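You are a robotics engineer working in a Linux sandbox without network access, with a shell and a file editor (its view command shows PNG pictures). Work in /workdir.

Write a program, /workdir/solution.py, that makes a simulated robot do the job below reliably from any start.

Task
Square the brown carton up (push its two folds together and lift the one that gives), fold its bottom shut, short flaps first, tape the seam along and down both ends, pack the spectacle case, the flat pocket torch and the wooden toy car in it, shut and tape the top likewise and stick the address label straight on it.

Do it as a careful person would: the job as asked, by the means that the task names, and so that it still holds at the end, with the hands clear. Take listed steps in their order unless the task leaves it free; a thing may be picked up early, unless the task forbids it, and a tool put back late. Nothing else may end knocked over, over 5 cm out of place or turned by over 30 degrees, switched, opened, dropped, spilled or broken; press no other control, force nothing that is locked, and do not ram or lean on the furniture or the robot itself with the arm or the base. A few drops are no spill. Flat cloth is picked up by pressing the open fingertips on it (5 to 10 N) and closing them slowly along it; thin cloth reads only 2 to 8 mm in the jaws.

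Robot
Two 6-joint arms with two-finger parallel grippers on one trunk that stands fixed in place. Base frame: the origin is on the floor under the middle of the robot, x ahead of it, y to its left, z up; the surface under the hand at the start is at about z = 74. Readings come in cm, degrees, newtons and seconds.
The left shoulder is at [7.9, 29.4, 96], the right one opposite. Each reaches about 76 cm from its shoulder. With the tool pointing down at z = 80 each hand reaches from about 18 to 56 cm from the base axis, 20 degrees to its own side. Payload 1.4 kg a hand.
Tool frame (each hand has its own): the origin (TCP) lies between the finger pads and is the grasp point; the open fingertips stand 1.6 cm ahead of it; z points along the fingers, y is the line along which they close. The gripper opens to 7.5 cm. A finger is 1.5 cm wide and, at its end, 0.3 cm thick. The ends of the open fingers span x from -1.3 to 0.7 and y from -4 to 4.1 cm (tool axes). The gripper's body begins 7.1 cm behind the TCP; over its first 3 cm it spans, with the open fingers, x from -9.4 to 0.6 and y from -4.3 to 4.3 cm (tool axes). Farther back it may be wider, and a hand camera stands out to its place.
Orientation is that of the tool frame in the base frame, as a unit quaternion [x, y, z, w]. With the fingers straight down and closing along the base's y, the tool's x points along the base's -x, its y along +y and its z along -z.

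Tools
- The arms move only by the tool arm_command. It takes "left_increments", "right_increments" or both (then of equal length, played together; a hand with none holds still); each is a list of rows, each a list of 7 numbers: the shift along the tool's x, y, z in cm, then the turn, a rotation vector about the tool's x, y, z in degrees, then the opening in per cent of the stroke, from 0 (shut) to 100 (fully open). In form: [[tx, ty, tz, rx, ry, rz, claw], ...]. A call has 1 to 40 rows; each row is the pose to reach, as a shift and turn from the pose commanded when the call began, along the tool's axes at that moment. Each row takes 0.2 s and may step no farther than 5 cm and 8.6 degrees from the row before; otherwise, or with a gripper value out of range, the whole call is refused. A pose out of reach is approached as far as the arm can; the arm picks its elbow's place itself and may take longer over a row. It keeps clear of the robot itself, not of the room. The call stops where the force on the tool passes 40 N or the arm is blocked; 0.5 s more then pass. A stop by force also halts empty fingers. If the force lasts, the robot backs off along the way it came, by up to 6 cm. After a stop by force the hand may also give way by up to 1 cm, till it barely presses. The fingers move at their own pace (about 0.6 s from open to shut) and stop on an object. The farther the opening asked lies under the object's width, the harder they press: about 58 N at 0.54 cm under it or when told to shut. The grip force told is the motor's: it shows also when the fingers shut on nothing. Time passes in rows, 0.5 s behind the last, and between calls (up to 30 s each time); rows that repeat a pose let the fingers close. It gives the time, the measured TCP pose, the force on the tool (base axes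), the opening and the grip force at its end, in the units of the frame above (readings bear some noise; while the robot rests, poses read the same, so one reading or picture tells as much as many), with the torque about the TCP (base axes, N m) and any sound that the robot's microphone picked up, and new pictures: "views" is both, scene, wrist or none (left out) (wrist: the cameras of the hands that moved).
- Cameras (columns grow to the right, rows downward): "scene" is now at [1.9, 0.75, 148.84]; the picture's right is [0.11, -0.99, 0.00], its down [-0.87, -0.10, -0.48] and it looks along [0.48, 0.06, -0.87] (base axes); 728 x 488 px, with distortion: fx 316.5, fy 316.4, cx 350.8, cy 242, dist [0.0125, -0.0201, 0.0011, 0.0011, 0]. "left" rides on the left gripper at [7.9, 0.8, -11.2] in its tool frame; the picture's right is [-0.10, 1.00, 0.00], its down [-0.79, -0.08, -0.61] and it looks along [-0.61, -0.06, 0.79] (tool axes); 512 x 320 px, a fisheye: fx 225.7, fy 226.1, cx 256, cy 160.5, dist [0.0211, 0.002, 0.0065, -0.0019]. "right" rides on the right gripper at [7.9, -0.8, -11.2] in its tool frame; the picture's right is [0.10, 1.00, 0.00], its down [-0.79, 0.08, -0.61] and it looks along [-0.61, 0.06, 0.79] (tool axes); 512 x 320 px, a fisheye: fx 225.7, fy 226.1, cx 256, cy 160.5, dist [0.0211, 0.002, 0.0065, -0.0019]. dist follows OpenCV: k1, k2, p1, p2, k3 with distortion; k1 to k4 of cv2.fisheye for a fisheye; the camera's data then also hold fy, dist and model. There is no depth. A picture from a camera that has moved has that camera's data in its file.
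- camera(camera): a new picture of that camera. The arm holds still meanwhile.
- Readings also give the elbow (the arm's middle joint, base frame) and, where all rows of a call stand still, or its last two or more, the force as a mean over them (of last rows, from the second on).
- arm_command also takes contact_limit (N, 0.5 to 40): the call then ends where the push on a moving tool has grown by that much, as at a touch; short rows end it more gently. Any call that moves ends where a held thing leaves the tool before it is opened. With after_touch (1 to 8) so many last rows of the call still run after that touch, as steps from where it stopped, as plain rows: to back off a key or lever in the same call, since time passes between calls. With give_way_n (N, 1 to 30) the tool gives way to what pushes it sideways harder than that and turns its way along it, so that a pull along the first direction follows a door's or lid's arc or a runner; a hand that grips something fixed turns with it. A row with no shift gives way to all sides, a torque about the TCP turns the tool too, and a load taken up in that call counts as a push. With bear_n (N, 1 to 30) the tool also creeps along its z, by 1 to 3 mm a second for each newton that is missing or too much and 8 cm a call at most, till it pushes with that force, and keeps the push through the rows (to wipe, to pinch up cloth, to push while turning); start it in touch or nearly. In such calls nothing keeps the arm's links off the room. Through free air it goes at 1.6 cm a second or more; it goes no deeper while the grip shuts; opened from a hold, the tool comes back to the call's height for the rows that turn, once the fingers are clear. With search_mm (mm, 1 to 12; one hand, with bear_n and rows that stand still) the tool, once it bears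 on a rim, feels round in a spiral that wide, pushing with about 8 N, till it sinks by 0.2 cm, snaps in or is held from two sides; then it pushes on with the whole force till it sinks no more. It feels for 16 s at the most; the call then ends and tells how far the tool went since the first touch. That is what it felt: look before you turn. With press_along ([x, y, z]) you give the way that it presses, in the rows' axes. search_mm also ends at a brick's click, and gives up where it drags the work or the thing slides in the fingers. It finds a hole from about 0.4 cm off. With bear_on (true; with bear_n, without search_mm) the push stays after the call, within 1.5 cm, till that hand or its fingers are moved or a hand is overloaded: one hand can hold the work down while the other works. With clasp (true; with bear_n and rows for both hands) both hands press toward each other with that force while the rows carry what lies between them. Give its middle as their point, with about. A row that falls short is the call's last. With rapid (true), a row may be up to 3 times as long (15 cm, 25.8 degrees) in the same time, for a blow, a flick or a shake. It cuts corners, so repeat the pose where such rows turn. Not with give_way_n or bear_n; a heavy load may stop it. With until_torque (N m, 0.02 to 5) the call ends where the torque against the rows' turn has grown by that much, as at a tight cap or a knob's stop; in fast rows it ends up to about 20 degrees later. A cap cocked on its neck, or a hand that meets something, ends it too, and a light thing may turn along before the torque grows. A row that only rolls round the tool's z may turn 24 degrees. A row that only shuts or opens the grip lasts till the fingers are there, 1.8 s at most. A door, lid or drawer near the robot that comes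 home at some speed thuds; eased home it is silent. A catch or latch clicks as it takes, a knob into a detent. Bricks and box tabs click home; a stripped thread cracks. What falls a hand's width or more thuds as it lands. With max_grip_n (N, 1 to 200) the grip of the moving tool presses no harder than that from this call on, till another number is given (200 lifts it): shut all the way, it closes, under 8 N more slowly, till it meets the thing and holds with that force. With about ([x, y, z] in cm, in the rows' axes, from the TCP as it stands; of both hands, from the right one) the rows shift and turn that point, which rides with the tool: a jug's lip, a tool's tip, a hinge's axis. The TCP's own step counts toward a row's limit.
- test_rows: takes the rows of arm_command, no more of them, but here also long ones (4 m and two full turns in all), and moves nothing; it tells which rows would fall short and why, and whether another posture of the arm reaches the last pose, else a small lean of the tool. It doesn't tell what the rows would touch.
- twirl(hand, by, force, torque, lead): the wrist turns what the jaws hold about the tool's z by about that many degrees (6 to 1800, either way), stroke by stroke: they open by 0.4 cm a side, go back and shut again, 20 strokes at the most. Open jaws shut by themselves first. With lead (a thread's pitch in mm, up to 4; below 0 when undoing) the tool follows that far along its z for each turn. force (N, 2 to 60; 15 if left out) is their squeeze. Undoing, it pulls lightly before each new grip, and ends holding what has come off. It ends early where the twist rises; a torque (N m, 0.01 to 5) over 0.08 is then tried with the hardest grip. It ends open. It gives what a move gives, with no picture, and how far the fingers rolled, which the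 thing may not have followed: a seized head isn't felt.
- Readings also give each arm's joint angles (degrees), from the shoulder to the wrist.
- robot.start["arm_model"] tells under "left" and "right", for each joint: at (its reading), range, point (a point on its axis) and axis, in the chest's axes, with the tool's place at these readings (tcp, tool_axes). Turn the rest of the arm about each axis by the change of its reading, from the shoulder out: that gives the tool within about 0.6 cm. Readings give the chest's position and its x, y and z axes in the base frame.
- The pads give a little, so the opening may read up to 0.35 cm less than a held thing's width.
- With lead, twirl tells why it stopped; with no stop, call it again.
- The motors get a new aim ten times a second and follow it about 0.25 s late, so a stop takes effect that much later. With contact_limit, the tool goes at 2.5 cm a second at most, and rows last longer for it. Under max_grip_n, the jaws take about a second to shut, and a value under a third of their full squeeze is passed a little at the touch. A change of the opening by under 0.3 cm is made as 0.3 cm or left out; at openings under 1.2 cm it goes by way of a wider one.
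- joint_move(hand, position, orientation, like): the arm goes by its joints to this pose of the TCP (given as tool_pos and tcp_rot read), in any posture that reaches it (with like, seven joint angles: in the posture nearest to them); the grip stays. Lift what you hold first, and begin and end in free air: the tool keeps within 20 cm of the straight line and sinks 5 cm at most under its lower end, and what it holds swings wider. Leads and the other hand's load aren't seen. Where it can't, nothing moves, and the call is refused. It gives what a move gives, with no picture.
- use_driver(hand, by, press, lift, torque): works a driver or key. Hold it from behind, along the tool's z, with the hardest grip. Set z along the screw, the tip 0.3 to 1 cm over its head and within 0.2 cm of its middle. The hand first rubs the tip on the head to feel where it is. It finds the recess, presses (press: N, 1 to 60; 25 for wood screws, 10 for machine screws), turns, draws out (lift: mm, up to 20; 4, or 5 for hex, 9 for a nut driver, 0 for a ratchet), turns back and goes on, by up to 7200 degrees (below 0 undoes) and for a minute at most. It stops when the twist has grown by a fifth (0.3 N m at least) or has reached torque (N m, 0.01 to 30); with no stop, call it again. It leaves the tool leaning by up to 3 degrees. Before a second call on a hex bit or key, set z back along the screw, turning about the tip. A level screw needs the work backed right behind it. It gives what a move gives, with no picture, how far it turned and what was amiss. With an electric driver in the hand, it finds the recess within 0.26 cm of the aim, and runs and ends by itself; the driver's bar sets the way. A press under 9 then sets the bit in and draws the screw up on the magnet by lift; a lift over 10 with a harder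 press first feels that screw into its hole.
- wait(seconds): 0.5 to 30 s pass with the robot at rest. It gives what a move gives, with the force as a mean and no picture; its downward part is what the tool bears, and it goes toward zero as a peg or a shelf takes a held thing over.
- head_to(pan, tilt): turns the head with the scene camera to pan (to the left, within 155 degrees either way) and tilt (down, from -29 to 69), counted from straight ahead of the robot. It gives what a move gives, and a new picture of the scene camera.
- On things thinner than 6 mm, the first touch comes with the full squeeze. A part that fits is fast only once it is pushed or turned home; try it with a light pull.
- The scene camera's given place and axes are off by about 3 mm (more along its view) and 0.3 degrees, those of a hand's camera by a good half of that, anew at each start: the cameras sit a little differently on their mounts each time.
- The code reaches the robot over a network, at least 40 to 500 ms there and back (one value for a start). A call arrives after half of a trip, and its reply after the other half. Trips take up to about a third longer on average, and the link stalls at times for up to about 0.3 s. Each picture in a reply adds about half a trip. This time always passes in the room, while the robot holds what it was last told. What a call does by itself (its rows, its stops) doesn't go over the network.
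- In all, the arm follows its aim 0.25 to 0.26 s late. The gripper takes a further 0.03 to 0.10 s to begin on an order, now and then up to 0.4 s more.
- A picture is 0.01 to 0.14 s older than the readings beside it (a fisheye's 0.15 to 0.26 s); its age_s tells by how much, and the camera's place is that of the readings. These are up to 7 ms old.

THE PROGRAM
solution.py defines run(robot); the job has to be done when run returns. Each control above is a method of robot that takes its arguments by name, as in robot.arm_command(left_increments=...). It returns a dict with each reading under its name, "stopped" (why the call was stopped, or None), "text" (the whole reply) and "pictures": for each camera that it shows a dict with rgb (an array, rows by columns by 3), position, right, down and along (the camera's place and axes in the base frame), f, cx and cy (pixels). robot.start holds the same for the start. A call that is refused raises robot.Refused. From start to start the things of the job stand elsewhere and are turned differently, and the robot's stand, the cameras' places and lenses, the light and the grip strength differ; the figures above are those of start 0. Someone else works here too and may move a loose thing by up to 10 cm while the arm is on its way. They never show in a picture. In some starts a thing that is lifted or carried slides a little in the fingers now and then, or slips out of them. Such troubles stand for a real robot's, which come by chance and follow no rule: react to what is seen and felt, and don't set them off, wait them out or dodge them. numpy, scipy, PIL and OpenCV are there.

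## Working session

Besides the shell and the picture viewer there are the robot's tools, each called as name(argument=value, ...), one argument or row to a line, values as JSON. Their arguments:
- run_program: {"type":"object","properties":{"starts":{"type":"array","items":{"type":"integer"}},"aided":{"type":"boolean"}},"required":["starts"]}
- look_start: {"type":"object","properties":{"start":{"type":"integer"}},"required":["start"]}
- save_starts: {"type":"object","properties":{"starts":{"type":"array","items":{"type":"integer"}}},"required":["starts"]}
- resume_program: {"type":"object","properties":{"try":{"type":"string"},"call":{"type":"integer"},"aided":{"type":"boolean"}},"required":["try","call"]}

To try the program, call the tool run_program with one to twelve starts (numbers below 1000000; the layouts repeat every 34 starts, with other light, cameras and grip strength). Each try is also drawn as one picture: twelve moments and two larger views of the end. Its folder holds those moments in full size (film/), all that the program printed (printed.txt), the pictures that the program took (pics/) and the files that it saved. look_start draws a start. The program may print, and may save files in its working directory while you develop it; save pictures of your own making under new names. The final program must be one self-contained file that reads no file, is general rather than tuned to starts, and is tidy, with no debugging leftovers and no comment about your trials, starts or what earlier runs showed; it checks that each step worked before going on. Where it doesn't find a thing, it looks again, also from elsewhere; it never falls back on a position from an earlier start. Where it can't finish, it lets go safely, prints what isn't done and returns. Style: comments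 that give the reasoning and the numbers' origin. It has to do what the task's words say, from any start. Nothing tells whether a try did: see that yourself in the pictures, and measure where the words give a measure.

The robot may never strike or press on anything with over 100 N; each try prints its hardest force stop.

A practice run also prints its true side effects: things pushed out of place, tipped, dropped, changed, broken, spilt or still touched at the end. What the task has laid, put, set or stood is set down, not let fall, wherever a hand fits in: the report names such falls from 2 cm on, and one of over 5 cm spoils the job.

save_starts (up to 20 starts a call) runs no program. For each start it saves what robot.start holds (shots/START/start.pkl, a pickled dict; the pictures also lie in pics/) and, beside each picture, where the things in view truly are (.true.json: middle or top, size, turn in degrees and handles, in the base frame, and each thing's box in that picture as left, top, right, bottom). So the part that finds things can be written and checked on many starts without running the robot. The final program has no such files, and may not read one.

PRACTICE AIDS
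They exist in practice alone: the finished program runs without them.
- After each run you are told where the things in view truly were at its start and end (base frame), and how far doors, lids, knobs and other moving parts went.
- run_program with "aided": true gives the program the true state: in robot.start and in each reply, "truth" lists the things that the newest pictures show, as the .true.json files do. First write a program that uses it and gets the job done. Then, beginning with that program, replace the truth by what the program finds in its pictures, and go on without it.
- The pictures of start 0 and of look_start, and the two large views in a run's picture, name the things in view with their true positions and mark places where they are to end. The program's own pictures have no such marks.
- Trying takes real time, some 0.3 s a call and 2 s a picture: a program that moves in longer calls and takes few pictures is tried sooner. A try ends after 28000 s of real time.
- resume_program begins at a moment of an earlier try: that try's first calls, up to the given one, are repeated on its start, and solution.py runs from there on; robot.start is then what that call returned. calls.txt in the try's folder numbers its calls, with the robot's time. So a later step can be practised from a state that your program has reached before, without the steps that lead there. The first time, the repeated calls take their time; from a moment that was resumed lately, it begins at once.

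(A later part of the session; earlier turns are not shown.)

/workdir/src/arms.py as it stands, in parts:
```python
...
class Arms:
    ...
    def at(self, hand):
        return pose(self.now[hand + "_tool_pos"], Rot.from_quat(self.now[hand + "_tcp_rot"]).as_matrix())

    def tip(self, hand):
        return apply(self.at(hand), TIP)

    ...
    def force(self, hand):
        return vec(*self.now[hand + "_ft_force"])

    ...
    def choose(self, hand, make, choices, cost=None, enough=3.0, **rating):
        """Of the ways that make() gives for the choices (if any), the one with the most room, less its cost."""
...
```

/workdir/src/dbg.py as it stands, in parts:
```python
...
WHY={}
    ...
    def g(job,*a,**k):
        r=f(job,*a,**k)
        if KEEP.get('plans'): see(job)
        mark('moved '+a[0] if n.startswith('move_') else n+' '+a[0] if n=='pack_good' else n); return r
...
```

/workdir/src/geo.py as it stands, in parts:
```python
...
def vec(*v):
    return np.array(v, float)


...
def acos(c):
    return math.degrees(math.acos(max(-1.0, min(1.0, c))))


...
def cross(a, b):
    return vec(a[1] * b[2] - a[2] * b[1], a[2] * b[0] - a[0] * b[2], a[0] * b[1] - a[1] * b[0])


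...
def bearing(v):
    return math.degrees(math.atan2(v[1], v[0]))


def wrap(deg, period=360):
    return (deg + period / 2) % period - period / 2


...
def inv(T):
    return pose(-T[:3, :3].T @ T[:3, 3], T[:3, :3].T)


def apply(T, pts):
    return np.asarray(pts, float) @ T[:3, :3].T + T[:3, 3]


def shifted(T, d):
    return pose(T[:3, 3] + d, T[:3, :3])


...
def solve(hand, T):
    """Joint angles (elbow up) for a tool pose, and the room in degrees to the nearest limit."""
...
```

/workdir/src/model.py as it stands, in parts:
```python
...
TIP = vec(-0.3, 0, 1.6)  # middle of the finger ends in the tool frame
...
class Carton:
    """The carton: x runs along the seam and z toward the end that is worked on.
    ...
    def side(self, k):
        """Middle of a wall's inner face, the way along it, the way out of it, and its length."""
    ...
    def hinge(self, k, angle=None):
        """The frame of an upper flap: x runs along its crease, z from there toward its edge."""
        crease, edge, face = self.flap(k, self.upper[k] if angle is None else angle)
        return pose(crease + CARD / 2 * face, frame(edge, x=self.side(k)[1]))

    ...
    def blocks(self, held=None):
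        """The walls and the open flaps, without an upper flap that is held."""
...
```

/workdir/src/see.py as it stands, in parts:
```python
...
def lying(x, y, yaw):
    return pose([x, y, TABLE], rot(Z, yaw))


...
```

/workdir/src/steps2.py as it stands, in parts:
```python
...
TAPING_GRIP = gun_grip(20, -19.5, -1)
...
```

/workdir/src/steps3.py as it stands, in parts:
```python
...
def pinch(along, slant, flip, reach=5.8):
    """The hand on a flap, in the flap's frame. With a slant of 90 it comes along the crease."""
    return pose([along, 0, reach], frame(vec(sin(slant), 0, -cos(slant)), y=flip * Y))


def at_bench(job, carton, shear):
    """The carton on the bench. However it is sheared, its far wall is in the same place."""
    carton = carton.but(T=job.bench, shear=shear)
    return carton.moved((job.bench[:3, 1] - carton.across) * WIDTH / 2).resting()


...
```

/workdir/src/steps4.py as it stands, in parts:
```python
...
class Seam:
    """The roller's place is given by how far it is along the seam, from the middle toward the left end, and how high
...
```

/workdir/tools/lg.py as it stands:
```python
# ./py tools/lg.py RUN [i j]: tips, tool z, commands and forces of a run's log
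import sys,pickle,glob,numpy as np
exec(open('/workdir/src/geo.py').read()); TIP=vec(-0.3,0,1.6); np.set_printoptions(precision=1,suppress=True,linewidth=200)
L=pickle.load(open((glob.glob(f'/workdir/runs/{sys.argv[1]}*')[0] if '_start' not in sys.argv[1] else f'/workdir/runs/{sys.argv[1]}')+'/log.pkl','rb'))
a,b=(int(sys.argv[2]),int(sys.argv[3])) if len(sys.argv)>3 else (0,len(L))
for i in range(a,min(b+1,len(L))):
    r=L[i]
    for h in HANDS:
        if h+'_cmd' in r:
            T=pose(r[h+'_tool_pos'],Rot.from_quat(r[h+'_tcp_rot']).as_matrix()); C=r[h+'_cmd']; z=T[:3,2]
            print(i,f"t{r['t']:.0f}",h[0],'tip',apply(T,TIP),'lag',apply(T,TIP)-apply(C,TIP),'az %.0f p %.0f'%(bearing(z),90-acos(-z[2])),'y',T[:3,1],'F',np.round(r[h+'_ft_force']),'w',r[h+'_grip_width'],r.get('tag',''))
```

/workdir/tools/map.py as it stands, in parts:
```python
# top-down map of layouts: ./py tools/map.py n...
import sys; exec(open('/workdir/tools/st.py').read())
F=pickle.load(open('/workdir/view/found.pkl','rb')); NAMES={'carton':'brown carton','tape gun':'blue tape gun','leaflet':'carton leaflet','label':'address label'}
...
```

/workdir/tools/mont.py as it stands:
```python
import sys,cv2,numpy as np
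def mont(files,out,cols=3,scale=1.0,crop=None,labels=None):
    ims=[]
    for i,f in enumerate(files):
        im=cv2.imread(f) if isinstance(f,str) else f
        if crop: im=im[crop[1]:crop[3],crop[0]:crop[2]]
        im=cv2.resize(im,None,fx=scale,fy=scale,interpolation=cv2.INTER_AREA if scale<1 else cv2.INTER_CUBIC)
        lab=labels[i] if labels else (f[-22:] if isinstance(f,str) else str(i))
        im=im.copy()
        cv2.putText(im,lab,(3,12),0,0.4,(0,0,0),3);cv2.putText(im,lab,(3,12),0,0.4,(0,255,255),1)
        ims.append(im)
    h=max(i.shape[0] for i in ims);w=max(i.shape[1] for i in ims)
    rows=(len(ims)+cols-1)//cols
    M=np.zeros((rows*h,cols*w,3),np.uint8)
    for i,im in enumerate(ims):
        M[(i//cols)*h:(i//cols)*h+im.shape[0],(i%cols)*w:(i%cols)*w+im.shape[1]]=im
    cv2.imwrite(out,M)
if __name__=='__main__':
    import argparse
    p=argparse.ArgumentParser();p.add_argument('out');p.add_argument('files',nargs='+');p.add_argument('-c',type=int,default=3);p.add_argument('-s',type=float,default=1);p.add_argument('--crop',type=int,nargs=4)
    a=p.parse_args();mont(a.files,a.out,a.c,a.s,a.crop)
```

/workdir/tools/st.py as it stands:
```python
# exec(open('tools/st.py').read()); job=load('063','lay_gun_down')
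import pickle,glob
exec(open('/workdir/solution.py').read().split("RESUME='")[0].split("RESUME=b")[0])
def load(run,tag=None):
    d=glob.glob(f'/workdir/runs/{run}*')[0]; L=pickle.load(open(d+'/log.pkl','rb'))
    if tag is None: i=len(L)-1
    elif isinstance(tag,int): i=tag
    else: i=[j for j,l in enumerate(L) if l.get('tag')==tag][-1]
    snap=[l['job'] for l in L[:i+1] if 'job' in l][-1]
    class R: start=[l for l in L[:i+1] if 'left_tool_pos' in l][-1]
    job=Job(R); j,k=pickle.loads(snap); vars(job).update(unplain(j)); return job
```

```bash
cd /workdir && cat tools/tr.py; ./py tools/lg.py 072_start0 100 119 | cut -c1-140; ./py tools/tr.py 072_start0 100 122 | cut -c1-170; ./py tools/lg.py 072_start20 88 96 | cut -c1-140;  ./py tools/tr.py 072_start20 84 96 | cut -c1-170
```

```text
# ./py tools/tr.py RUN [i j]: carton truth at each scene picture
import sys,pickle,glob
L=pickle.load(open((glob.glob(f'/workdir/runs/{sys.argv[1]}*')[0] if '_start' not in sys.argv[1] else f'/workdir/runs/{sys.argv[1]}')+'/log.pkl','rb'))
a,b=(int(sys.argv[2]),int(sys.argv[3])) if len(sys.argv)>3 else (0,len(L))
for i in range(a,min(b+1,len(L))):
    t={x['name'].replace('brown carton ',''):x for x in L[i].get('truth') or []}
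    c=t.get('brown carton'); g=lambda k:round(t[k]['now']) if k in t else '-'
    if len(sys.argv)>4:
        for n in sys.argv[4:]:
            for k,x in t.items():
                if n in k: print(i,k,x.get('centre'),x.get('yaw'),x.get('tilt'))
    elif c and 'left_cmd' not in L[i] and 'right_cmd' not in L[i]: print(i,c.get('centre'),c.get('yaw'),c.get('tilt'),'walls',*[g(k+' wall') for k in('left','back','right')],'bot',*[g(k+' bottom flap') for k in('left','right','front','back')],'top',*[g(k+' top flap') for k in('left','right','front','back')],L[i].get('tag',''))
100 t214 r tip [ 48.1 -27.7 101.5] lag [ 0.1  0.  -0.1] az -9 p 49 y [-0.5  0.7 -0.5] F [ 0.  0. -1.] w 3.47 bend_right_flap
102 t217 r tip [ 51.7 -32.1 101.2] lag [-0.   0.1 -0. ] az -62 p 54 y [-0.9 -0.4 -0. ] F [-3. -1. -1.] w 0.0 
104 t221 r tip [ 50.2 -30.   92.5] lag [ 1.7 -2.6  3.5] az -62 p 57 y [-0.9 -0.4 -0. ] F [ 3. -3. 17.] w 0.0 
106 t235 r tip [ 51.7 -32.3 101.4] lag [-0.  -0.2  0.2] az -63 p 54 y [-0.9 -0.4 -0. ] F [-2.  1. -1.] w 0.0 iron_right_flap
108 t240 r tip [ 43.3 -34.6 101.7] lag [-0.1 -0.1 -0. ] az -57 p 60 y [ 0.8  0.6 -0. ] F [ 2. -0.  1.] w 7.5 
110 t242 r tip [ 43.3 -34.6  96.7] lag [-0.1 -0.1 -0. ] az -57 p 60 y [ 0.8  0.6 -0. ] F [2. 0. 1.] w 7.5 
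111 t244 r tip [ 43.3 -34.5  96.7] lag [-0.1 -0.   0. ] az -56 p 60 y [0.8 0.6 0. ] F [3. 0. 2.] w 0.25 
113 t245 r tip [ 43.9 -35.2  96.8] lag [-0.2 -0.1  0.1] az -54 p 60 y [0.8 0.6 0. ] F [0. 0. 1.] w 0.25 
114 t252 l tip [ 35.5 -13.1  97.6] lag [-0.   0.1 -0. ] az -57 p 15 y [-0.1  0.2 -1. ] F [ 1. -0. -0.] w 0.0 
116 t256 l tip [ 39.4 -19.   87.9] lag [-0.   0.3  0.3] az -56 p 64 y [-0.5  0.8 -0.4] F [-2.  6.  0.] w 0.0 
118 t264 l tip [ 39.7 -18.8  99.6] lag [ 0.2  0.5 -0.6] az -56 p 35 y [-0.3  0.5 -0.8] F [-1.  4. -1.] w 0.0 push_left_flap
119 t268 l tip [45.9 -7.7 98.2] lag [-0.   0.2  0.3] az -57 p 0 y [ 0.8  0.5 -0. ] F [-2. -1.  2.] w 5.46 
101 [37.9, -27.2, 87.1] -55.0 90 walls 87 93 87 bot -1 31 1 0 top - 1 0 1 
103 [37.9, -27.2, 87.1] -55.0 90 walls 87 93 87 bot -1 31 1 0 top - 1 0 1 
105 [37.8, -27.1, 87.1] -55.0 90 walls 87 93 87 bot -1 77 1 -1 top - 1 0 1 
107 [37.7, -27.0, 87.1] -55.0 90 walls 87 93 87 bot -1 45 1 -1 top - 1 0 1 
109 [37.7, -27.0, 87.1] -55.0 90 walls 87 93 87 bot -1 45 1 -1 top - 1 0 1 
112 [38.2, -26.6, 87.1] -58.0 90 walls 88 92 88 bot -1 45 2 -1 top - 1 0 1 
115 [38.6, -27.4, 87.2] -57.0 90 walls 88 92 88 bot -1 44 2 -1 top -1 1 0 - 
117 [39.1, -28.6, 87.6] -58.0 92 walls 49 131 49 bot 2 17 0 -10 top -1 1 1 - 
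120 [38.8, -27.9, 87.6] -58.0 90 walls 59 121 59 bot 0 15 2 -6 top -1 1 1 - 
121 [38.8, -27.9, 87.6] -58.0 90 walls 59 121 59 bot 0 15 2 -6 top -1 1 1 - 
89 t213 r tip [ 44.5 -36.3  96.5] lag [-0.2 -0.  -0.2] az -53 p 60 y [ 0.8  0.6 -0. ] F [ 2. -0.  1.] w 7.5 
90 t215 r tip [ 44.5 -36.2  96.5] lag [-0.2  0.1 -0.3] az -52 p 60 y [0.8 0.6 0. ] F [3. 1. 1.] w 0.25 
92 t216 r tip [ 44.  -34.9  96.6] lag [-0.2  0.1 -0.1] az -57 p 60 y [0.8 0.5 0. ] F [ 1. -1.  1.] w 0.25 
93 t223 l tip [ 35.5 -13.2  97.7] lag [-0.   0.1  0.1] az -57 p 15 y [-0.1  0.2 -1. ] F [-1.  0.  1.] w 0.0 
95 t228 l tip [ 38.  -19.2  92.1] lag [-1.4 -0.   4.6] az -67 p 59 y [-0.4  0.7 -0.5] F [ 1.  6. 15.] w 0.0 
84 [38.1, -28.7, 87.1] -51.0 90 walls 88 92 88 bot -1 120 1 -5 top - 1 1 1 
86 [38.4, -29.2, 87.1] -52.0 90 walls 88 92 88 bot -1 72 1 -5 top - 1 1 1 
88 [38.4, -29.2, 87.1] -52.0 90 walls 88 92 88 bot -1 72 1 -5 top - 1 1 1 
91 [38.4, -29.2, 87.2] -51.0 90 walls 87 93 87 bot -1 72 2 -5 top - 1 1 1 
94 [38.3, -27.5, 87.3] -55.0 91 walls 86 94 86 bot -1 72 2 -5 top -1 1 1 - 
96 [40.5, -30.7, 87.9] -58.0 90 walls 86 94 - bot 1 71 3 -6 top -1 - 4 -2 
```

View /workdir/runs/072_start20/film.png

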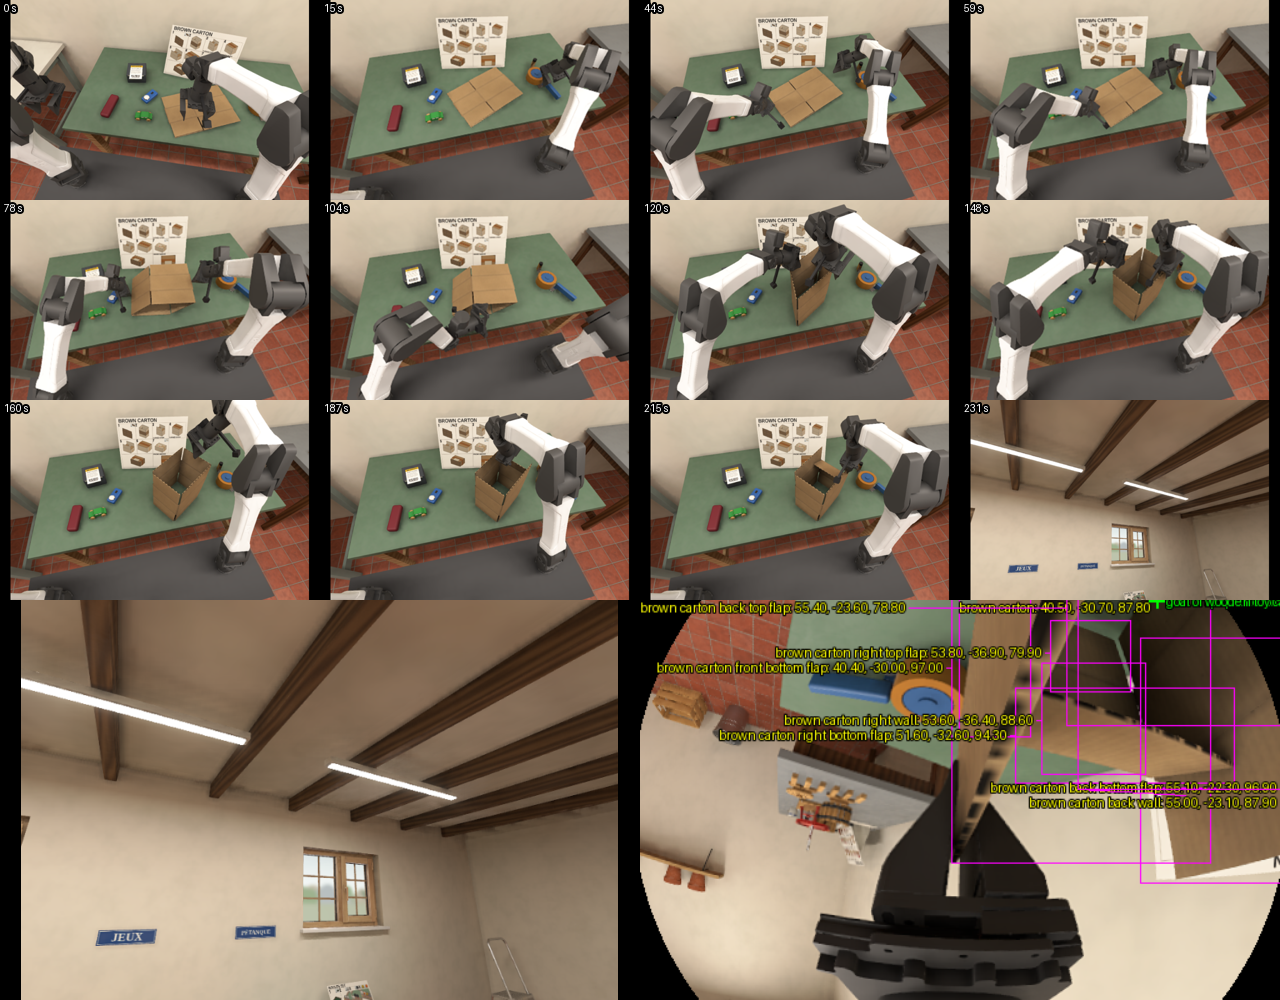

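```bash
cd /workdir && cat > tools/pic.py <<'E'
# ./py tools/pic.py RUN_startN i j ... [-c cols] [-s scale]: the scene pictures of these log entries, cropped round the bench
import sys,pickle,glob,os
sys.path.insert(0,'/workdir/tools')
from mont import mont
a=sys.argv[1:]; opt={}
for k in('-c','-s','-z'):
    if k in a: i=a.index(k); opt[k]=float(a[i+1]); del a[i:i+2]
files=[];labs=[]
for w in a:
    if 'start' in w:
        d='/workdir/runs/'+w; L=pickle.load(open(d+'/log.pkl','rb')); run=w
        pics=sorted(glob.glob(d+'/pics/*.png'),key=lambda f:int(os.path.basename(f).split('_')[0])); pics=[p for p in pics if not os.path.basename(p).startswith('000')]
        idx=[i for i,l in enumerate(L) if i and l.get('truth') is not None and ('camera' in l.get('text','')[:0] or l.get('haspic'))]
        if not idx: idx=[i for i,l in enumerate(L) if i and l.get('truth') and 'left_cmd' not in l and 'right_cmd' not in l]
        continue
    k=min(range(len(idx)),key=lambda k:abs(idx[k]-int(w))); files.append(pics[k]); labs.append(f'{run} #{idx[k]}')
print(len(idx),len(pics))
mont(files,'/tmp/m.png',int(opt.get('-c',3)),opt.get('-s',1.6),None if opt.get('-z') else (230,30,550,330),labs)
E
./py - <<'E'
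import pickle
L=pickle.load(open('/workdir/runs/072_start0/log.pkl','rb'))
for i in range(100,108): print(i,bool(L[i].get('truth')),[k for k in L[i] if not k.startswith(('left_','right_')) or k.endswith('cmd')],L[i]['text'][:50].replace('\n','|'))
E
ls runs/072_start0/pics | grep png | tr '\n' ' '; grep -n "" runs/072_start0/calls.txt | sed -n 100,130p | cut -c1-80
```

```text
100 True ['stopped', 'text', 't', "right joints allow a turn about the tool's z of", 'chest position', 'chest axes', 'head pan, tilt', 'truth', 'job', 'right_cmd', 'known', 'tag'] t: 213.8|left_tool_pos: [9.39, 54.03, 103.82]|left
101 True ['stopped', 'text', 'taken', 'truth'] taken
102 True ['stopped', 'text', 't', "right joints allow a turn about the tool's z of", 'chest position', 'chest axes', 'head pan, tilt', 'truth', 'job', 'right_cmd'] t: 217.4|left_tool_pos: [9.38, 54.05, 103.81]|left
103 True ['stopped', 'text', 'taken', 'truth'] taken
104 True ['stopped', 'text', 't', "right joints allow a turn about the tool's z of", 'chest position', 'chest axes', 'head pan, tilt', 'truth', 'job', 'right_cmd'] t: 221.1|left_tool_pos: [9.38, 54.05, 103.81]|left
105 True ['stopped', 'text', 't', 'chest position', 'chest axes', 'head pan, tilt', 'truth'] t: 231.7|left_tool_pos: [9.38, 54.05, 103.81]|left
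106 True ['stopped', 'text', 't', "right joints allow a turn about the tool's z of", 'chest position', 'chest axes', 'head pan, tilt', 'truth', 'job', 'right_cmd', 'known', 'tag'] t: 234.7|left_tool_pos: [9.38, 54.04, 103.81]|left
107 True ['stopped', 'text', 'taken', 'truth'] taken
000_left.png 000_right.png 000_scene.png 004_scene.png 008_scene.png 049_scene.png 053_scene.png 057_scene.png 087_scene.png 091_scene.png 096_scene.png 098_scene.png 112_scene.png 114_scene.png 123_scene.png 125_scene.png 130_scene.png 132_scene.png 135_scene.png 138_scene.png 144_scene.png 145_scene.png 147_scene.png 148_scene.png 153_scene.png 154_scene.png 155_scene.png 156_scene.png 157_scene.png 158_scene.png 159_scene.png 100:100 213.8 s arm_command
101:101 213.9 s camera
102:102 217.4 s arm_command
103:103 217.5 s camera
104:104 221.1 s arm_command
105:105 231.7 s wait
106:106 234.7 s arm_command
107:107 234.7 s camera
108:108 240.5 s arm_command
109:109 240.6 s camera
110:110 242.2 s arm_command
111:111 243.8 s arm_command
112:112 243.9 s camera
113:113 244.9 s arm_command
114:114 252.0 s arm_command
115:115 252.0 s camera
116:116 256.1 s arm_command
117:117 261.7 s wait
118:118 264.4 s arm_command
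119:119 267.7 s arm_command
120:120 267.8 s camera
121:121 269.6 s head_to
122:122 271.0 s arm_command
123:123 272.5 s head_to
124:124 274.2 s head_to
125:125 275.8 s arm_command
126:126 277.4 s arm_command
127:127 279.0 s arm_command
128:128 280.2 s arm_command
129:129 281.6 s head_to
130:130 283.3 s head_to
```

```bash
cd /workdir && cat > tools/pic.py <<'E'
# ./py tools/pic.py RUN_startN i j ... [-c cols] [-s scale] [-z 1 = no crop]: pictures of these log entries -> /tmp/m.png
import sys,glob,os,cv2
sys.path.insert(0,'/workdir/tools')
from mont import mont
a=sys.argv[1:]; opt={}
for k in('-c','-s','-z'):
    if k in a: i=a.index(k); opt[k]=float(a[i+1]); del a[i:i+2]
files=[];labs=[]
for w in a:
    if 'start' in w:
        d='/workdir/runs/'+w; run=w
        pics=sorted(glob.glob(d+'/pics/*.png'),key=lambda f:int(os.path.basename(f).split('_')[0])); pics=[p for p in pics if not os.path.basename(p).startswith('000')]
        idx=[int(l.split()[0]) for l in open(d+'/calls.txt') if l.split()[-1] in('camera','head_to')][-len(pics):]
        if os.path.exists(d+'/offset'): idx=[i-int(open(d+'/offset').read()) for i in idx]
        continue
    k=min(range(len(idx)),key=lambda k:abs(idx[k]-int(w))); im=cv2.imread(pics[k])
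    if not opt.get('-z'): im=im[30:330,230:550] if 'scene' in pics[k] else im[10:310,96:416]
    files.append(im); labs.append(f'{run} #{idx[k]}')
mont(files,'/tmp/m.png',int(opt.get('-c',3)),opt.get('-s',1.6),None,labs)
E
./py tools/pic.py 072_start0 103 107 115 072_start20 94 072_start1 143 158 -s 1.4
```

```text
(no output)
```

View /tmp/m.png

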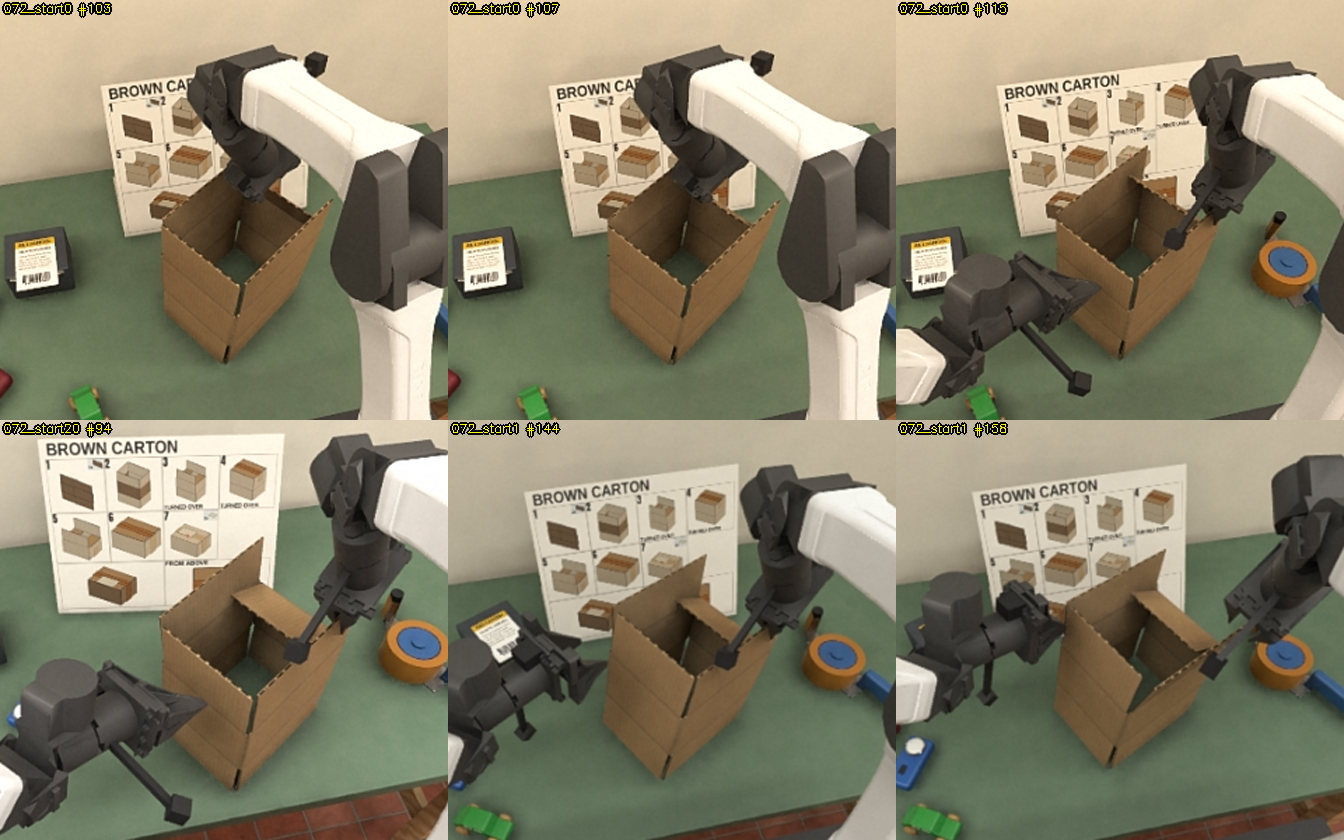

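```bash
cd /workdir && cat > /tmp/t.py <<'E'
exec(open('/workdir/tools/st.py').read())
for run,i in(('072_start0',105),('072_start20',84),('072_start1',129),('072_start9',84)):
    L=pickle.load(open(f'/workdir/runs/{run}/log.pkl','rb')); l=L[i]; job=load(run,i); c=job.carton
    T=job.at('right'); F=job.force('right'); M=vec(*l['right_wrist_torque'])
    R=c.T[:3,:3]
    print(run,l['t'],'F',F@R,'M',(M@R).round(2)*100,'tip',(job.tip('right')-c.middle)@R,'cmd',(apply(job.aim['right'],TIP)-c.middle)@R,'z',T[:3,2]@R*10,job.aim['right'][:3,2]@R*10, solve('right',job.aim['right'])[0])
    print('   ',[(t['name'][13:],t.get('now'),((vec(*t['centre'])-c.middle)@R).round(1)) for t in l['truth'] if 'bottom flap' in t['name']])
E
./py /tmp/t.py; for s in 1 3 9 17; do ./py tools/tr.py 072_start$s 70 160 | awk '{print}' | grep -v "^$" | cut -c1-120 | head -40 > /tmp/tr$s; done; grep -h "" /tmp/tr9 | head -30
```

```text
072_start0 231.7 F [ 3.4  1.  16.4] M [-7. -8. -1.] tip [ 8.8 -0.1  5.4] cmd [ 5.7 -0.   1.9] z [ 5.4 -0.6 -8.4] [ 3.6 -0.6 -9.3] [  17.5   29.5    0.5   56.7  -21.1 -100.6]
    [('right bottom flap', 76.9, array([ 6.9, -0.2,  5.7])), ('back bottom flap', -1.1, array([0. , 7.9, 9.2])), ('front bottom flap', 1.4, array([-0.7, -8.4,  9.2])), ('left bottom flap', -1.2, array([-11.6,  -0.4,   8.9]))]
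072_start20 201.7 F [ 0.6 -0.4  4.9] M [ 1. -6.  0.] tip [6.5 0.3 3.2] cmd [5.6 0.  2. ] z [ 4.9 -0.6 -8.7] [ 4.4 -0.6 -9. ] [  17.6   27.1    6.6   50.   -25.6 -105.4]
    [('right bottom flap', 119.5, array([ 7.2, -0.2,  2.8])), ('back bottom flap', -4.7, array([-0.2,  8.2,  9.2])), ('front bottom flap', 1.1, array([-0.9, -8.4,  9.2])), ('left bottom flap', -1.4, array([-11.8,  -0.2,   8.9]))]
072_start1 279.4 F [ 1.3 -0.   3.8] M [ 1. -3. -2.] tip [6.4 0.1 2.8] cmd [ 5.7 -0.1  2. ] z [ 4.8 -0.6 -8.8] [ 4.4 -0.6 -9. ] [  17.8   27.     6.8   49.9  -25.6 -105. ]
    [('right bottom flap', 116.0, array([ 7.4, -0.6,  3. ])), ('back bottom flap', -3.1, array([0. , 7.6, 9.2])), ('front bottom flap', 1.2, array([-0.3, -8.9,  9.2])), ('left bottom flap', -0.0, array([-11.3,  -1. ,   8.9]))]
072_start9 215.5 F [0.8 1.1 3.1] M [ 1. -3. -1.] tip [6.4 0.2 2.7] cmd [ 5.8 -0.   2. ] z [ 4.8  0.6 -8.8] [ 4.4  0.5 -9. ] [ 20.8  23.8  11.4  52.8 -26.4 -95.6]
    [('right bottom flap', 107.9, array([ 7.1, -0. ,  3.5])), ('front bottom flap', -1.2, array([-0.8, -8.2,  9.2])), ('back bottom flap', -8.2, array([0.4, 8.8, 9.2])), ('left bottom flap', -1.3, array([-11.5,   0.4,   8.9]))]
72 [35.3, -24.2, 87.1] -72.0 90 walls 85 95 85 bot -1 0 -1 -6 top - 1 1 0 
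76 [34.4, -23.8, 87.3] -73.0 90 walls 84 96 84 bot -1 54 -1 -6 top - 1 1 0 
80 [34.8, -23.9, 87.1] -71.0 90 walls 83 97 83 bot -1 30 -1 -6 top - 1 1 0 
82 [34.8, -23.9, 87.1] -71.0 90 walls 83 97 83 bot -1 30 -1 -6 top - 1 1 0 
84 [35.3, -23.9, 87.1] -74.0 90 walls 88 92 88 bot -1 108 -1 -8 top - 1 0 0 
86 [35.3, -24.0, 87.1] -74.0 90 walls 88 92 88 bot -1 64 -1 -8 top - 1 0 0 
88 [35.3, -24.0, 87.1] -74.0 90 walls 88 92 88 bot -1 64 -1 -8 top - 1 0 0 
91 [35.8, -23.8, 87.2] -74.0 90 walls 85 95 85 bot -1 64 -4 -8 top - 1 0 0 
94 [34.0, -28.6, 87.3] -60.0 86 walls 84 96 84 bot -1 64 -1 -8 top -1 1 0 - 
96 [33.9, -28.6, 87.3] -60.0 86 walls 84 96 84 bot -1 64 -1 -8 top -1 1 0 - 
98 [34.3, -31.5, 87.7] -64.0 91 walls 77 103 77 bot 25 63 -4 -22 top -1 - 5 -3 
103 [36.3, -28.3, 88.3] -63.0 94 walls 100 80 100 bot 11 62 -15 -24 top -1 - 0 2 
107 [33.6, -28.8, 87.7] -59.0 91 walls 85 95 85 bot 11 62 -6 -8 top -1 1 0 - 
109 [33.5, -28.8, 87.7] -59.0 91 walls 85 95 85 bot 11 62 -6 -8 top -1 1 0 - 
116 [35.4, -30.4, 87.6] -62.0 89 walls 86 94 86 bot 11 62 -18 -2 top -1 - 0 1 
123 [39.5, -32.2, 87.1] -79.0 90 walls 86 94 86 bot 10 65 -17 -5 top -1 - 0 2 
```

```bash
cd /workdir && cat > /tmp/t.py <<'E'
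exec(open('/workdir/tools/st.py').read())
job=load('072_start20',86)
job.blocks={}
for bench in((46,-23,-57),(44,-24,-58),(41,-25,-60),(38,-26,-63)):
  job.bench=lying(*bench)
  for lower in((0,0,0,0),None):
    carton=at_bench(job,Carton(np.eye(4),90,(68,0,0,0),lower),90)
    for hand in('right','left'):
      out=[]
      for last in(55,45,38):
        def way(*choice):
            held = [carton.hinge(2, share * last) @ pinch(*choice, reach=7.2) for share in (0, 0.3, 0.55, 0.8, 1)]
            return [shifted(held[0], 4.5 * Z)] + held
        work=[carton.blocks(held=2)]*6
        p=job.choose(hand,way,[(-5,-3,-1.5,0,1.5,3,5),range(-50,51,10),(1,-1)],enough=3.0,opening=[5]*2+[0.4]*4,work=work)
        out.append(f'{last}: {p.score:.1f} {p.choice} '+(WHY[id(p.way)][1] if p.way else ''))
      print(bench,lower is None,hand,' | '.join(out))
E
./py /tmp/t.py
```

```text
(46, -23, -57) False right 55: 2.2 (1.5, -30, -1) r work9/ball39@5=2.2 | 45: 3.0 (0, -40, -1) r work9/ball39@5=3.5 | 38: 3.0 (-1.5, -40, -1) r work9/ball40@5=4.1
(46, -23, -57) False left 55: -20.7 (-5, -50, 1) l reach@5=-20.7 | 45: -18.8 (-5, -50, 1) l reach@5=-18.8 | 38: -17.2 (-5, -50, 1) l reach@5=-17.2
(46, -23, -57) True right 55: 3.0 (3, -20, -1) r q3=72@5=3.1 | 45: 3.0 (0, -40, -1) r work6/ball39@5=3.5 | 38: 3.0 (-1.5, -40, -1) r work6/ball40@5=4.1
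(46, -23, -57) True left 55: -20.2 (-5, -50, 1) l reach@5=-20.2 | 45: -18.0 (-5, -50, 1) l reach@5=-18.0 | 38: -16.2 (-5, -50, 1) l reach@5=-16.2
(44, -24, -58) False right 55: 2.2 (1.5, -30, -1) r work9/ball39@5=2.2 | 45: 3.0 (0, -40, -1) r work9/ball39@5=3.5 | 38: 3.0 (-1.5, -40, -1) r work9/ball40@5=4.1
(44, -24, -58) False left 55: -20.5 (-5, -50, 1) l reach@5=-20.5 | 45: -18.6 (-5, -50, 1) l reach@5=-18.6 | 38: -17.0 (-5, -50, 1) l reach@5=-17.0
(44, -24, -58) True right 55: 3.0 (3, -20, -1) r work6/ball39@5=3.1 | 45: 3.0 (0, -40, -1) r work6/ball39@5=3.5 | 38: 3.0 (-1.5, -40, -1) r work6/ball40@5=4.1
(44, -24, -58) True left 55: -20.1 (-5, -50, 1) l reach@5=-20.1 | 45: -17.8 (-5, -50, 1) l reach@5=-17.8 | 38: -16.0 (-5, -50, 1) l reach@5=-16.0
(41, -25, -60) False right 55: 2.2 (1.5, -30, -1) r work9/ball39@5=2.2 | 45: 3.0 (0, -40, -1) r work9/ball39@5=3.5 | 38: 3.0 (-1.5, -40, -1) r work9/ball40@5=4.1
(41, -25, -60) False left 55: -19.8 (-5, -50, 1) l reach@5=-19.8 | 45: -17.9 (-5, -50, 1) l reach@5=-17.9 | 38: -16.4 (-5, -50, 1) l reach@5=-16.4
(41, -25, -60) True right 55: 3.0 (3, -20, -1) r work6/ball39@5=3.1 | 45: 3.0 (0, -40, -1) r work6/ball39@5=3.5 | 38: 3.0 (-1.5, -40, -1) r work6/ball40@5=4.1
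(41, -25, -60) True left 55: -19.4 (-5, -50, 1) l reach@5=-19.4 | 45: -17.2 (-5, -50, 1) l reach@5=-17.2 | 38: -15.4 (-5, -50, 1) l reach@5=-15.4
(38, -26, -63) False right 55: 2.2 (0, -20, -1) r work4/ball27@5=2.2 | 45: 3.0 (0, -40, -1) r work9/ball39@5=3.5 | 38: 3.0 (-1.5, -40, -1) r work9/ball40@5=4.1
(38, -26, -63) False left 55: -19.1 (-5, -50, 1) l reach@5=-19.1 | 45: -17.2 (-5, -50, 1) l reach@5=-17.2 | 38: -15.7 (-5, -50, 1) l reach@5=-15.7
(38, -26, -63) True right 55: 3.0 (3, -20, -1) r work6/ball39@5=3.1 | 45: 3.0 (0, -40, -1) r work6/ball39@5=3.5 | 38: 3.0 (-1.5, -40, -1) r work6/ball40@5=4.1
(38, -26, -63) True left 55: -18.7 (-5, -50, 1) l reach@5=-18.7 | 45: -16.4 (-5, -50, 1) l reach@5=-16.4 | 38: -14.6 (-5, -50, 1) l reach@5=-14.6
```

```bash
cd /workdir && cat > tools/tape.py <<'E'
# ./py tools/tape.py RUN i j : roller (read, commanded, true) in the seam frame
import sys
exec(open('/workdir/tools/st.py').read())
run=sys.argv[1]; a,b=int(sys.argv[2]),int(sys.argv[3]); L=pickle.load(open(f'/workdir/runs/{run}/log.pkl','rb')); job=load(run,a); seam=Seam(job.carton)
B=np.column_stack([seam.way,cross(Z,seam.way),Z])
for i in range(a,b+1):
    l=L[i]
    if 'right_tool_pos' not in l: continue
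    job.now=l; G=job.at('right')@inv(TAPING_GRIP); t={x['name']:x for x in l.get('truth') or []}; g=t.get('blue tape gun'); c=t.get('brown carton')
    s=f"{i} {'LR'['right_cmd' in l]} roller {(G[:3,3]-seam.top)@B} lean {90-acos(G[:3,0]@seam.way):.0f} F {(job.force('right')@B).round()}"
    if g: s+=f" gunerr {(vec(*g['centre'])-apply(G,[-14.15,5,0]))@B}"
    if c: s+=f" box {(vec(*c['centre'])-job.carton.side(3)[0])@B} {wrap(c['yaw']-bearing(job.carton.seam),180):.0f} {c['tilt']}"
    print(s,f"Lz {job.tip('left')[2]-seam.top[2]:.1f} {job.force('left')[2]:.0f}",l['text'].partition('heard:')[2].split('\n')[0])
E
./py tools/tape.py 072_start3 144 177 | cut -c1-170; grep -n "press_long\|draw_tape\|heard" runs/072_start17/printed.txt
```

```text
145 L roller [-16.5   0.9  -3.2] lean 16 F [-1. -2. -5.] gunerr [0.3 0.6 0.3] box [-0.8  0.7  0. ] 2 90 Lz -0.5 16 
146 R roller [-17.4   0.   -5.5] lean 8 F [-2. -2. -3.] gunerr [0.4 0.7 0.3] box [-0.8  0.7  0. ] 2 90 Lz -0.5 15 
147 R roller [-13.7  -0.3  -5.4] lean 6 F [-7. -2. -3.] gunerr [0.2 0.7 0.3] box [-0.8  0.6  0. ] 2 90 Lz -0.5 15 
148 R roller [-13.7  -0.2  -5.4] lean 8 F [-1.  1. -5.] gunerr [0.2 0.7 0.4] box [-0.8  0.6  0. ] 2 90 Lz -0.5 14 
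149 R roller [-13.6  -0.1  -1.9] lean 8 F [-0.  1. -6.] gunerr [0.1 0.7 0.3] box [-0.8  0.6  0.2] 2 90 Lz -0.5 14 
150 R roller [-13.7  -0.1  -1.5] lean 8 F [-0.  1. -6.] gunerr [0.1 0.7 0.4] box [-0.8  0.6  0. ] 2 90 Lz -0.5 15 
151 R roller [-13.7  -0.   -1. ] lean 8 F [-1.  1. -6.] gunerr [0.2 0.7 0.4] box [-0.8  0.6  0. ] 2 90 Lz -0.5 15 
152 R roller [-13.5  -0.1  -0.5] lean 8 F [-5. -0. -2.] gunerr [0.2 0.7 0.4] box [-0.8  0.6  0. ] 2 90 Lz -0.5 15 
153 R roller [-12.7  -0.1   0.1] lean 10 F [-0.  2. -4.] gunerr [0.2 0.7 0.4] box [-0.8  0.6  0. ] 2 90 Lz -0.5 14 
154 R roller [-10.5   0.4   0.6] lean 13 F [ 0.  1. -4.] gunerr [0.3 0.7 0.4] box [-0.8  0.6  0. ] 2 90 Lz -0.5 15 
155 R roller [-4.8 -0.5  0.4] lean -4 F [-2. -1.  3.] gunerr [0.5 0.5 0.5] box [-0.8  0.5  0. ] 2 90 Lz -0.4 14 
156 R roller [ 0.5 -0.1  0.5] lean -10 F [-2.  0.  3.] gunerr [0.6 0.4 0.5] box [-0.8  0.5  0. ] 2 90 Lz -0.4 14 
157 L roller [ 0.5 -0.1  0.5] lean -10 F [-1. -1.  2.] gunerr [0.6 0.4 0.5] box [-0.8  0.5  0. ] 2 90 Lz 4.6 0 
158 L roller [ 0.5 -0.1  0.5] lean -10 F [-1. -0.  3.] gunerr [0.6 0.5 0.5] box [-0.7  0.4  0. ] 2 90 Lz 4.1 -0 
159 L roller [0.9 0.6 0.1] lean -10 F [-1.  0.  0.] gunerr [0.6 0.6 0.5] box [-1.4  2.3  0. ] 7 90 Lz -5.0 0 
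160 R roller [ 2.4  0.9 -0.1] lean -24 F [-2. -1.  0.] gunerr [0.6 0.5 0.4] box [-1.1  2.4  0. ] 7 90 Lz -5.0 2 
161 R roller [ 4.1  1.1 -0.4] lean -39 F [-1.  1.  1.] gunerr [0.7 0.6 0.1] box [1.3 3.7 0. ] -1 90 Lz -5.1 1 
162 R roller [ 5.7  0.7 -0.3] lean -53 F [-1.  1.  2.] gunerr [ 0.5  0.8 -0.1] box [2.1 3.8 0.5] -3 90 Lz -5.1 1 
163 R roller [10.3  0.5 -0.6] lean -52 F [-2.  1. -2.] gunerr [ 0.6  0.7 -0.3] box [10.6  5.1  1.8] -25 90 Lz -5.2 2 
164 R roller [10.3  0.5 -0.6] lean -52 F [-3.  2. -2.] gunerr [ 0.6  0.7 -0.3] box [10.6  5.1  1.8] -25 90 Lz -5.2 0 
165 R roller [ 8.1  0.8 -0.7] lean -56 F [-2.  1.  0.] gunerr [ 0.7  0.8 -0.2] box [9.6 5.4 1.2] -24 90 Lz -5.2 -0 
166 R roller [ 6.2  1.1 -0.7] lean -56 F [ 2. -1. -2.] gunerr [ 0.7  0.8 -0.3] box [8.5 5.1 0.2] -23 90 Lz -5.2 1 
167 R roller [ 5.7  1.2 -4.2] lean -58 F [-1.  1.  2.] gunerr [ 0.4  0.8 -0.2] box [8.6 5.3 0. ] -23 90 Lz -5.2 0 
168 R roller [ 5.4  1.2 -4.9] lean -49 F [ 0. -0. -2.] gunerr [ 0.5  0.7 -0.1] box [7.9 4.7 0.2] -19 90 Lz -5.2 -0 
169 R roller [ 5.1  1.  -5.2] lean -43 F [ 0. -0. -2.] gunerr [ 0.6  0.7 -0. ] box [7.1 4.3 0. ] -17 90 Lz -5.2 0 
170 R roller [ 5.   0.7 -5.5] lean -37 F [-0.  2. -3.] gunerr [0.6 0.6 0. ] box [6.2 4.1 0. ] -13 90 Lz -5.3 1 
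171 R roller [ 5.3  0.4 -6.1] lean -31 F [ 0. -0. -3.] gunerr [0.6 0.6 0.1] box [6.4 3.9 0.5] -12 91 Lz -5.3 0 
172 R roller [ 5.4  0.1 -6.4] lean -24 F [-0.  1. -6.] gunerr [0.7 0.6 0.1] box [7.  3.3 1. ] -6 93 Lz -5.3 1 
173 R roller [ 5.5 -0.5 -6.6] lean -18 F [-0.  1. -5.] gunerr [0.8 0.6 0.3] box [5.7 3.2 1. ] -4 93 Lz -5.3 0 
174 R roller [ 5.7 -1.1 -6.5] lean -12 F [ 1.  4. -5.] gunerr [0.9 0.5 0.4] box [5.2 3.2 1.4] -3 94 Lz -5.3 1 
175 R roller [15.  -0.2  5.6] lean -2 F [ 0.  3. -7.] gunerr [1.2 0.4 0.5] box [15.6  2.4  1.7] -5 96 Lz -5.7 -1 
176 L roller [15.  -0.2  5.6] lean -2 F [ 0.  2. -6.] gunerr [1.2 0.4 0.4] box [15.6  2.6  1.9] -5 96 Lz -1.2 -1 
177 R roller [-40.5   2.3 -14.3] lean -7 F [ 5.  0. -1.] gunerr [-0.9  0.3 -0.4] box [15.9  6.2  0. ] -6 90 Lz -1.1 -1 
41:== press_long_flaps #280 t583 cpu26
42:   heard 292 snap, rip, rip
43:   heard 305 snap
44:== draw_tape #307 t648 cpu27
48:== press_long_flaps #329 t698 cpu28
49:   heard 340 snap, rip, rip
50:   heard 353 snap
51:== draw_tape #355 t763 cpu29
55:== press_long_flaps #377 t813 cpu30
56:   heard 396 snap
57:   heard 401 snap
58:== draw_tape #403 t878 cpu31
```

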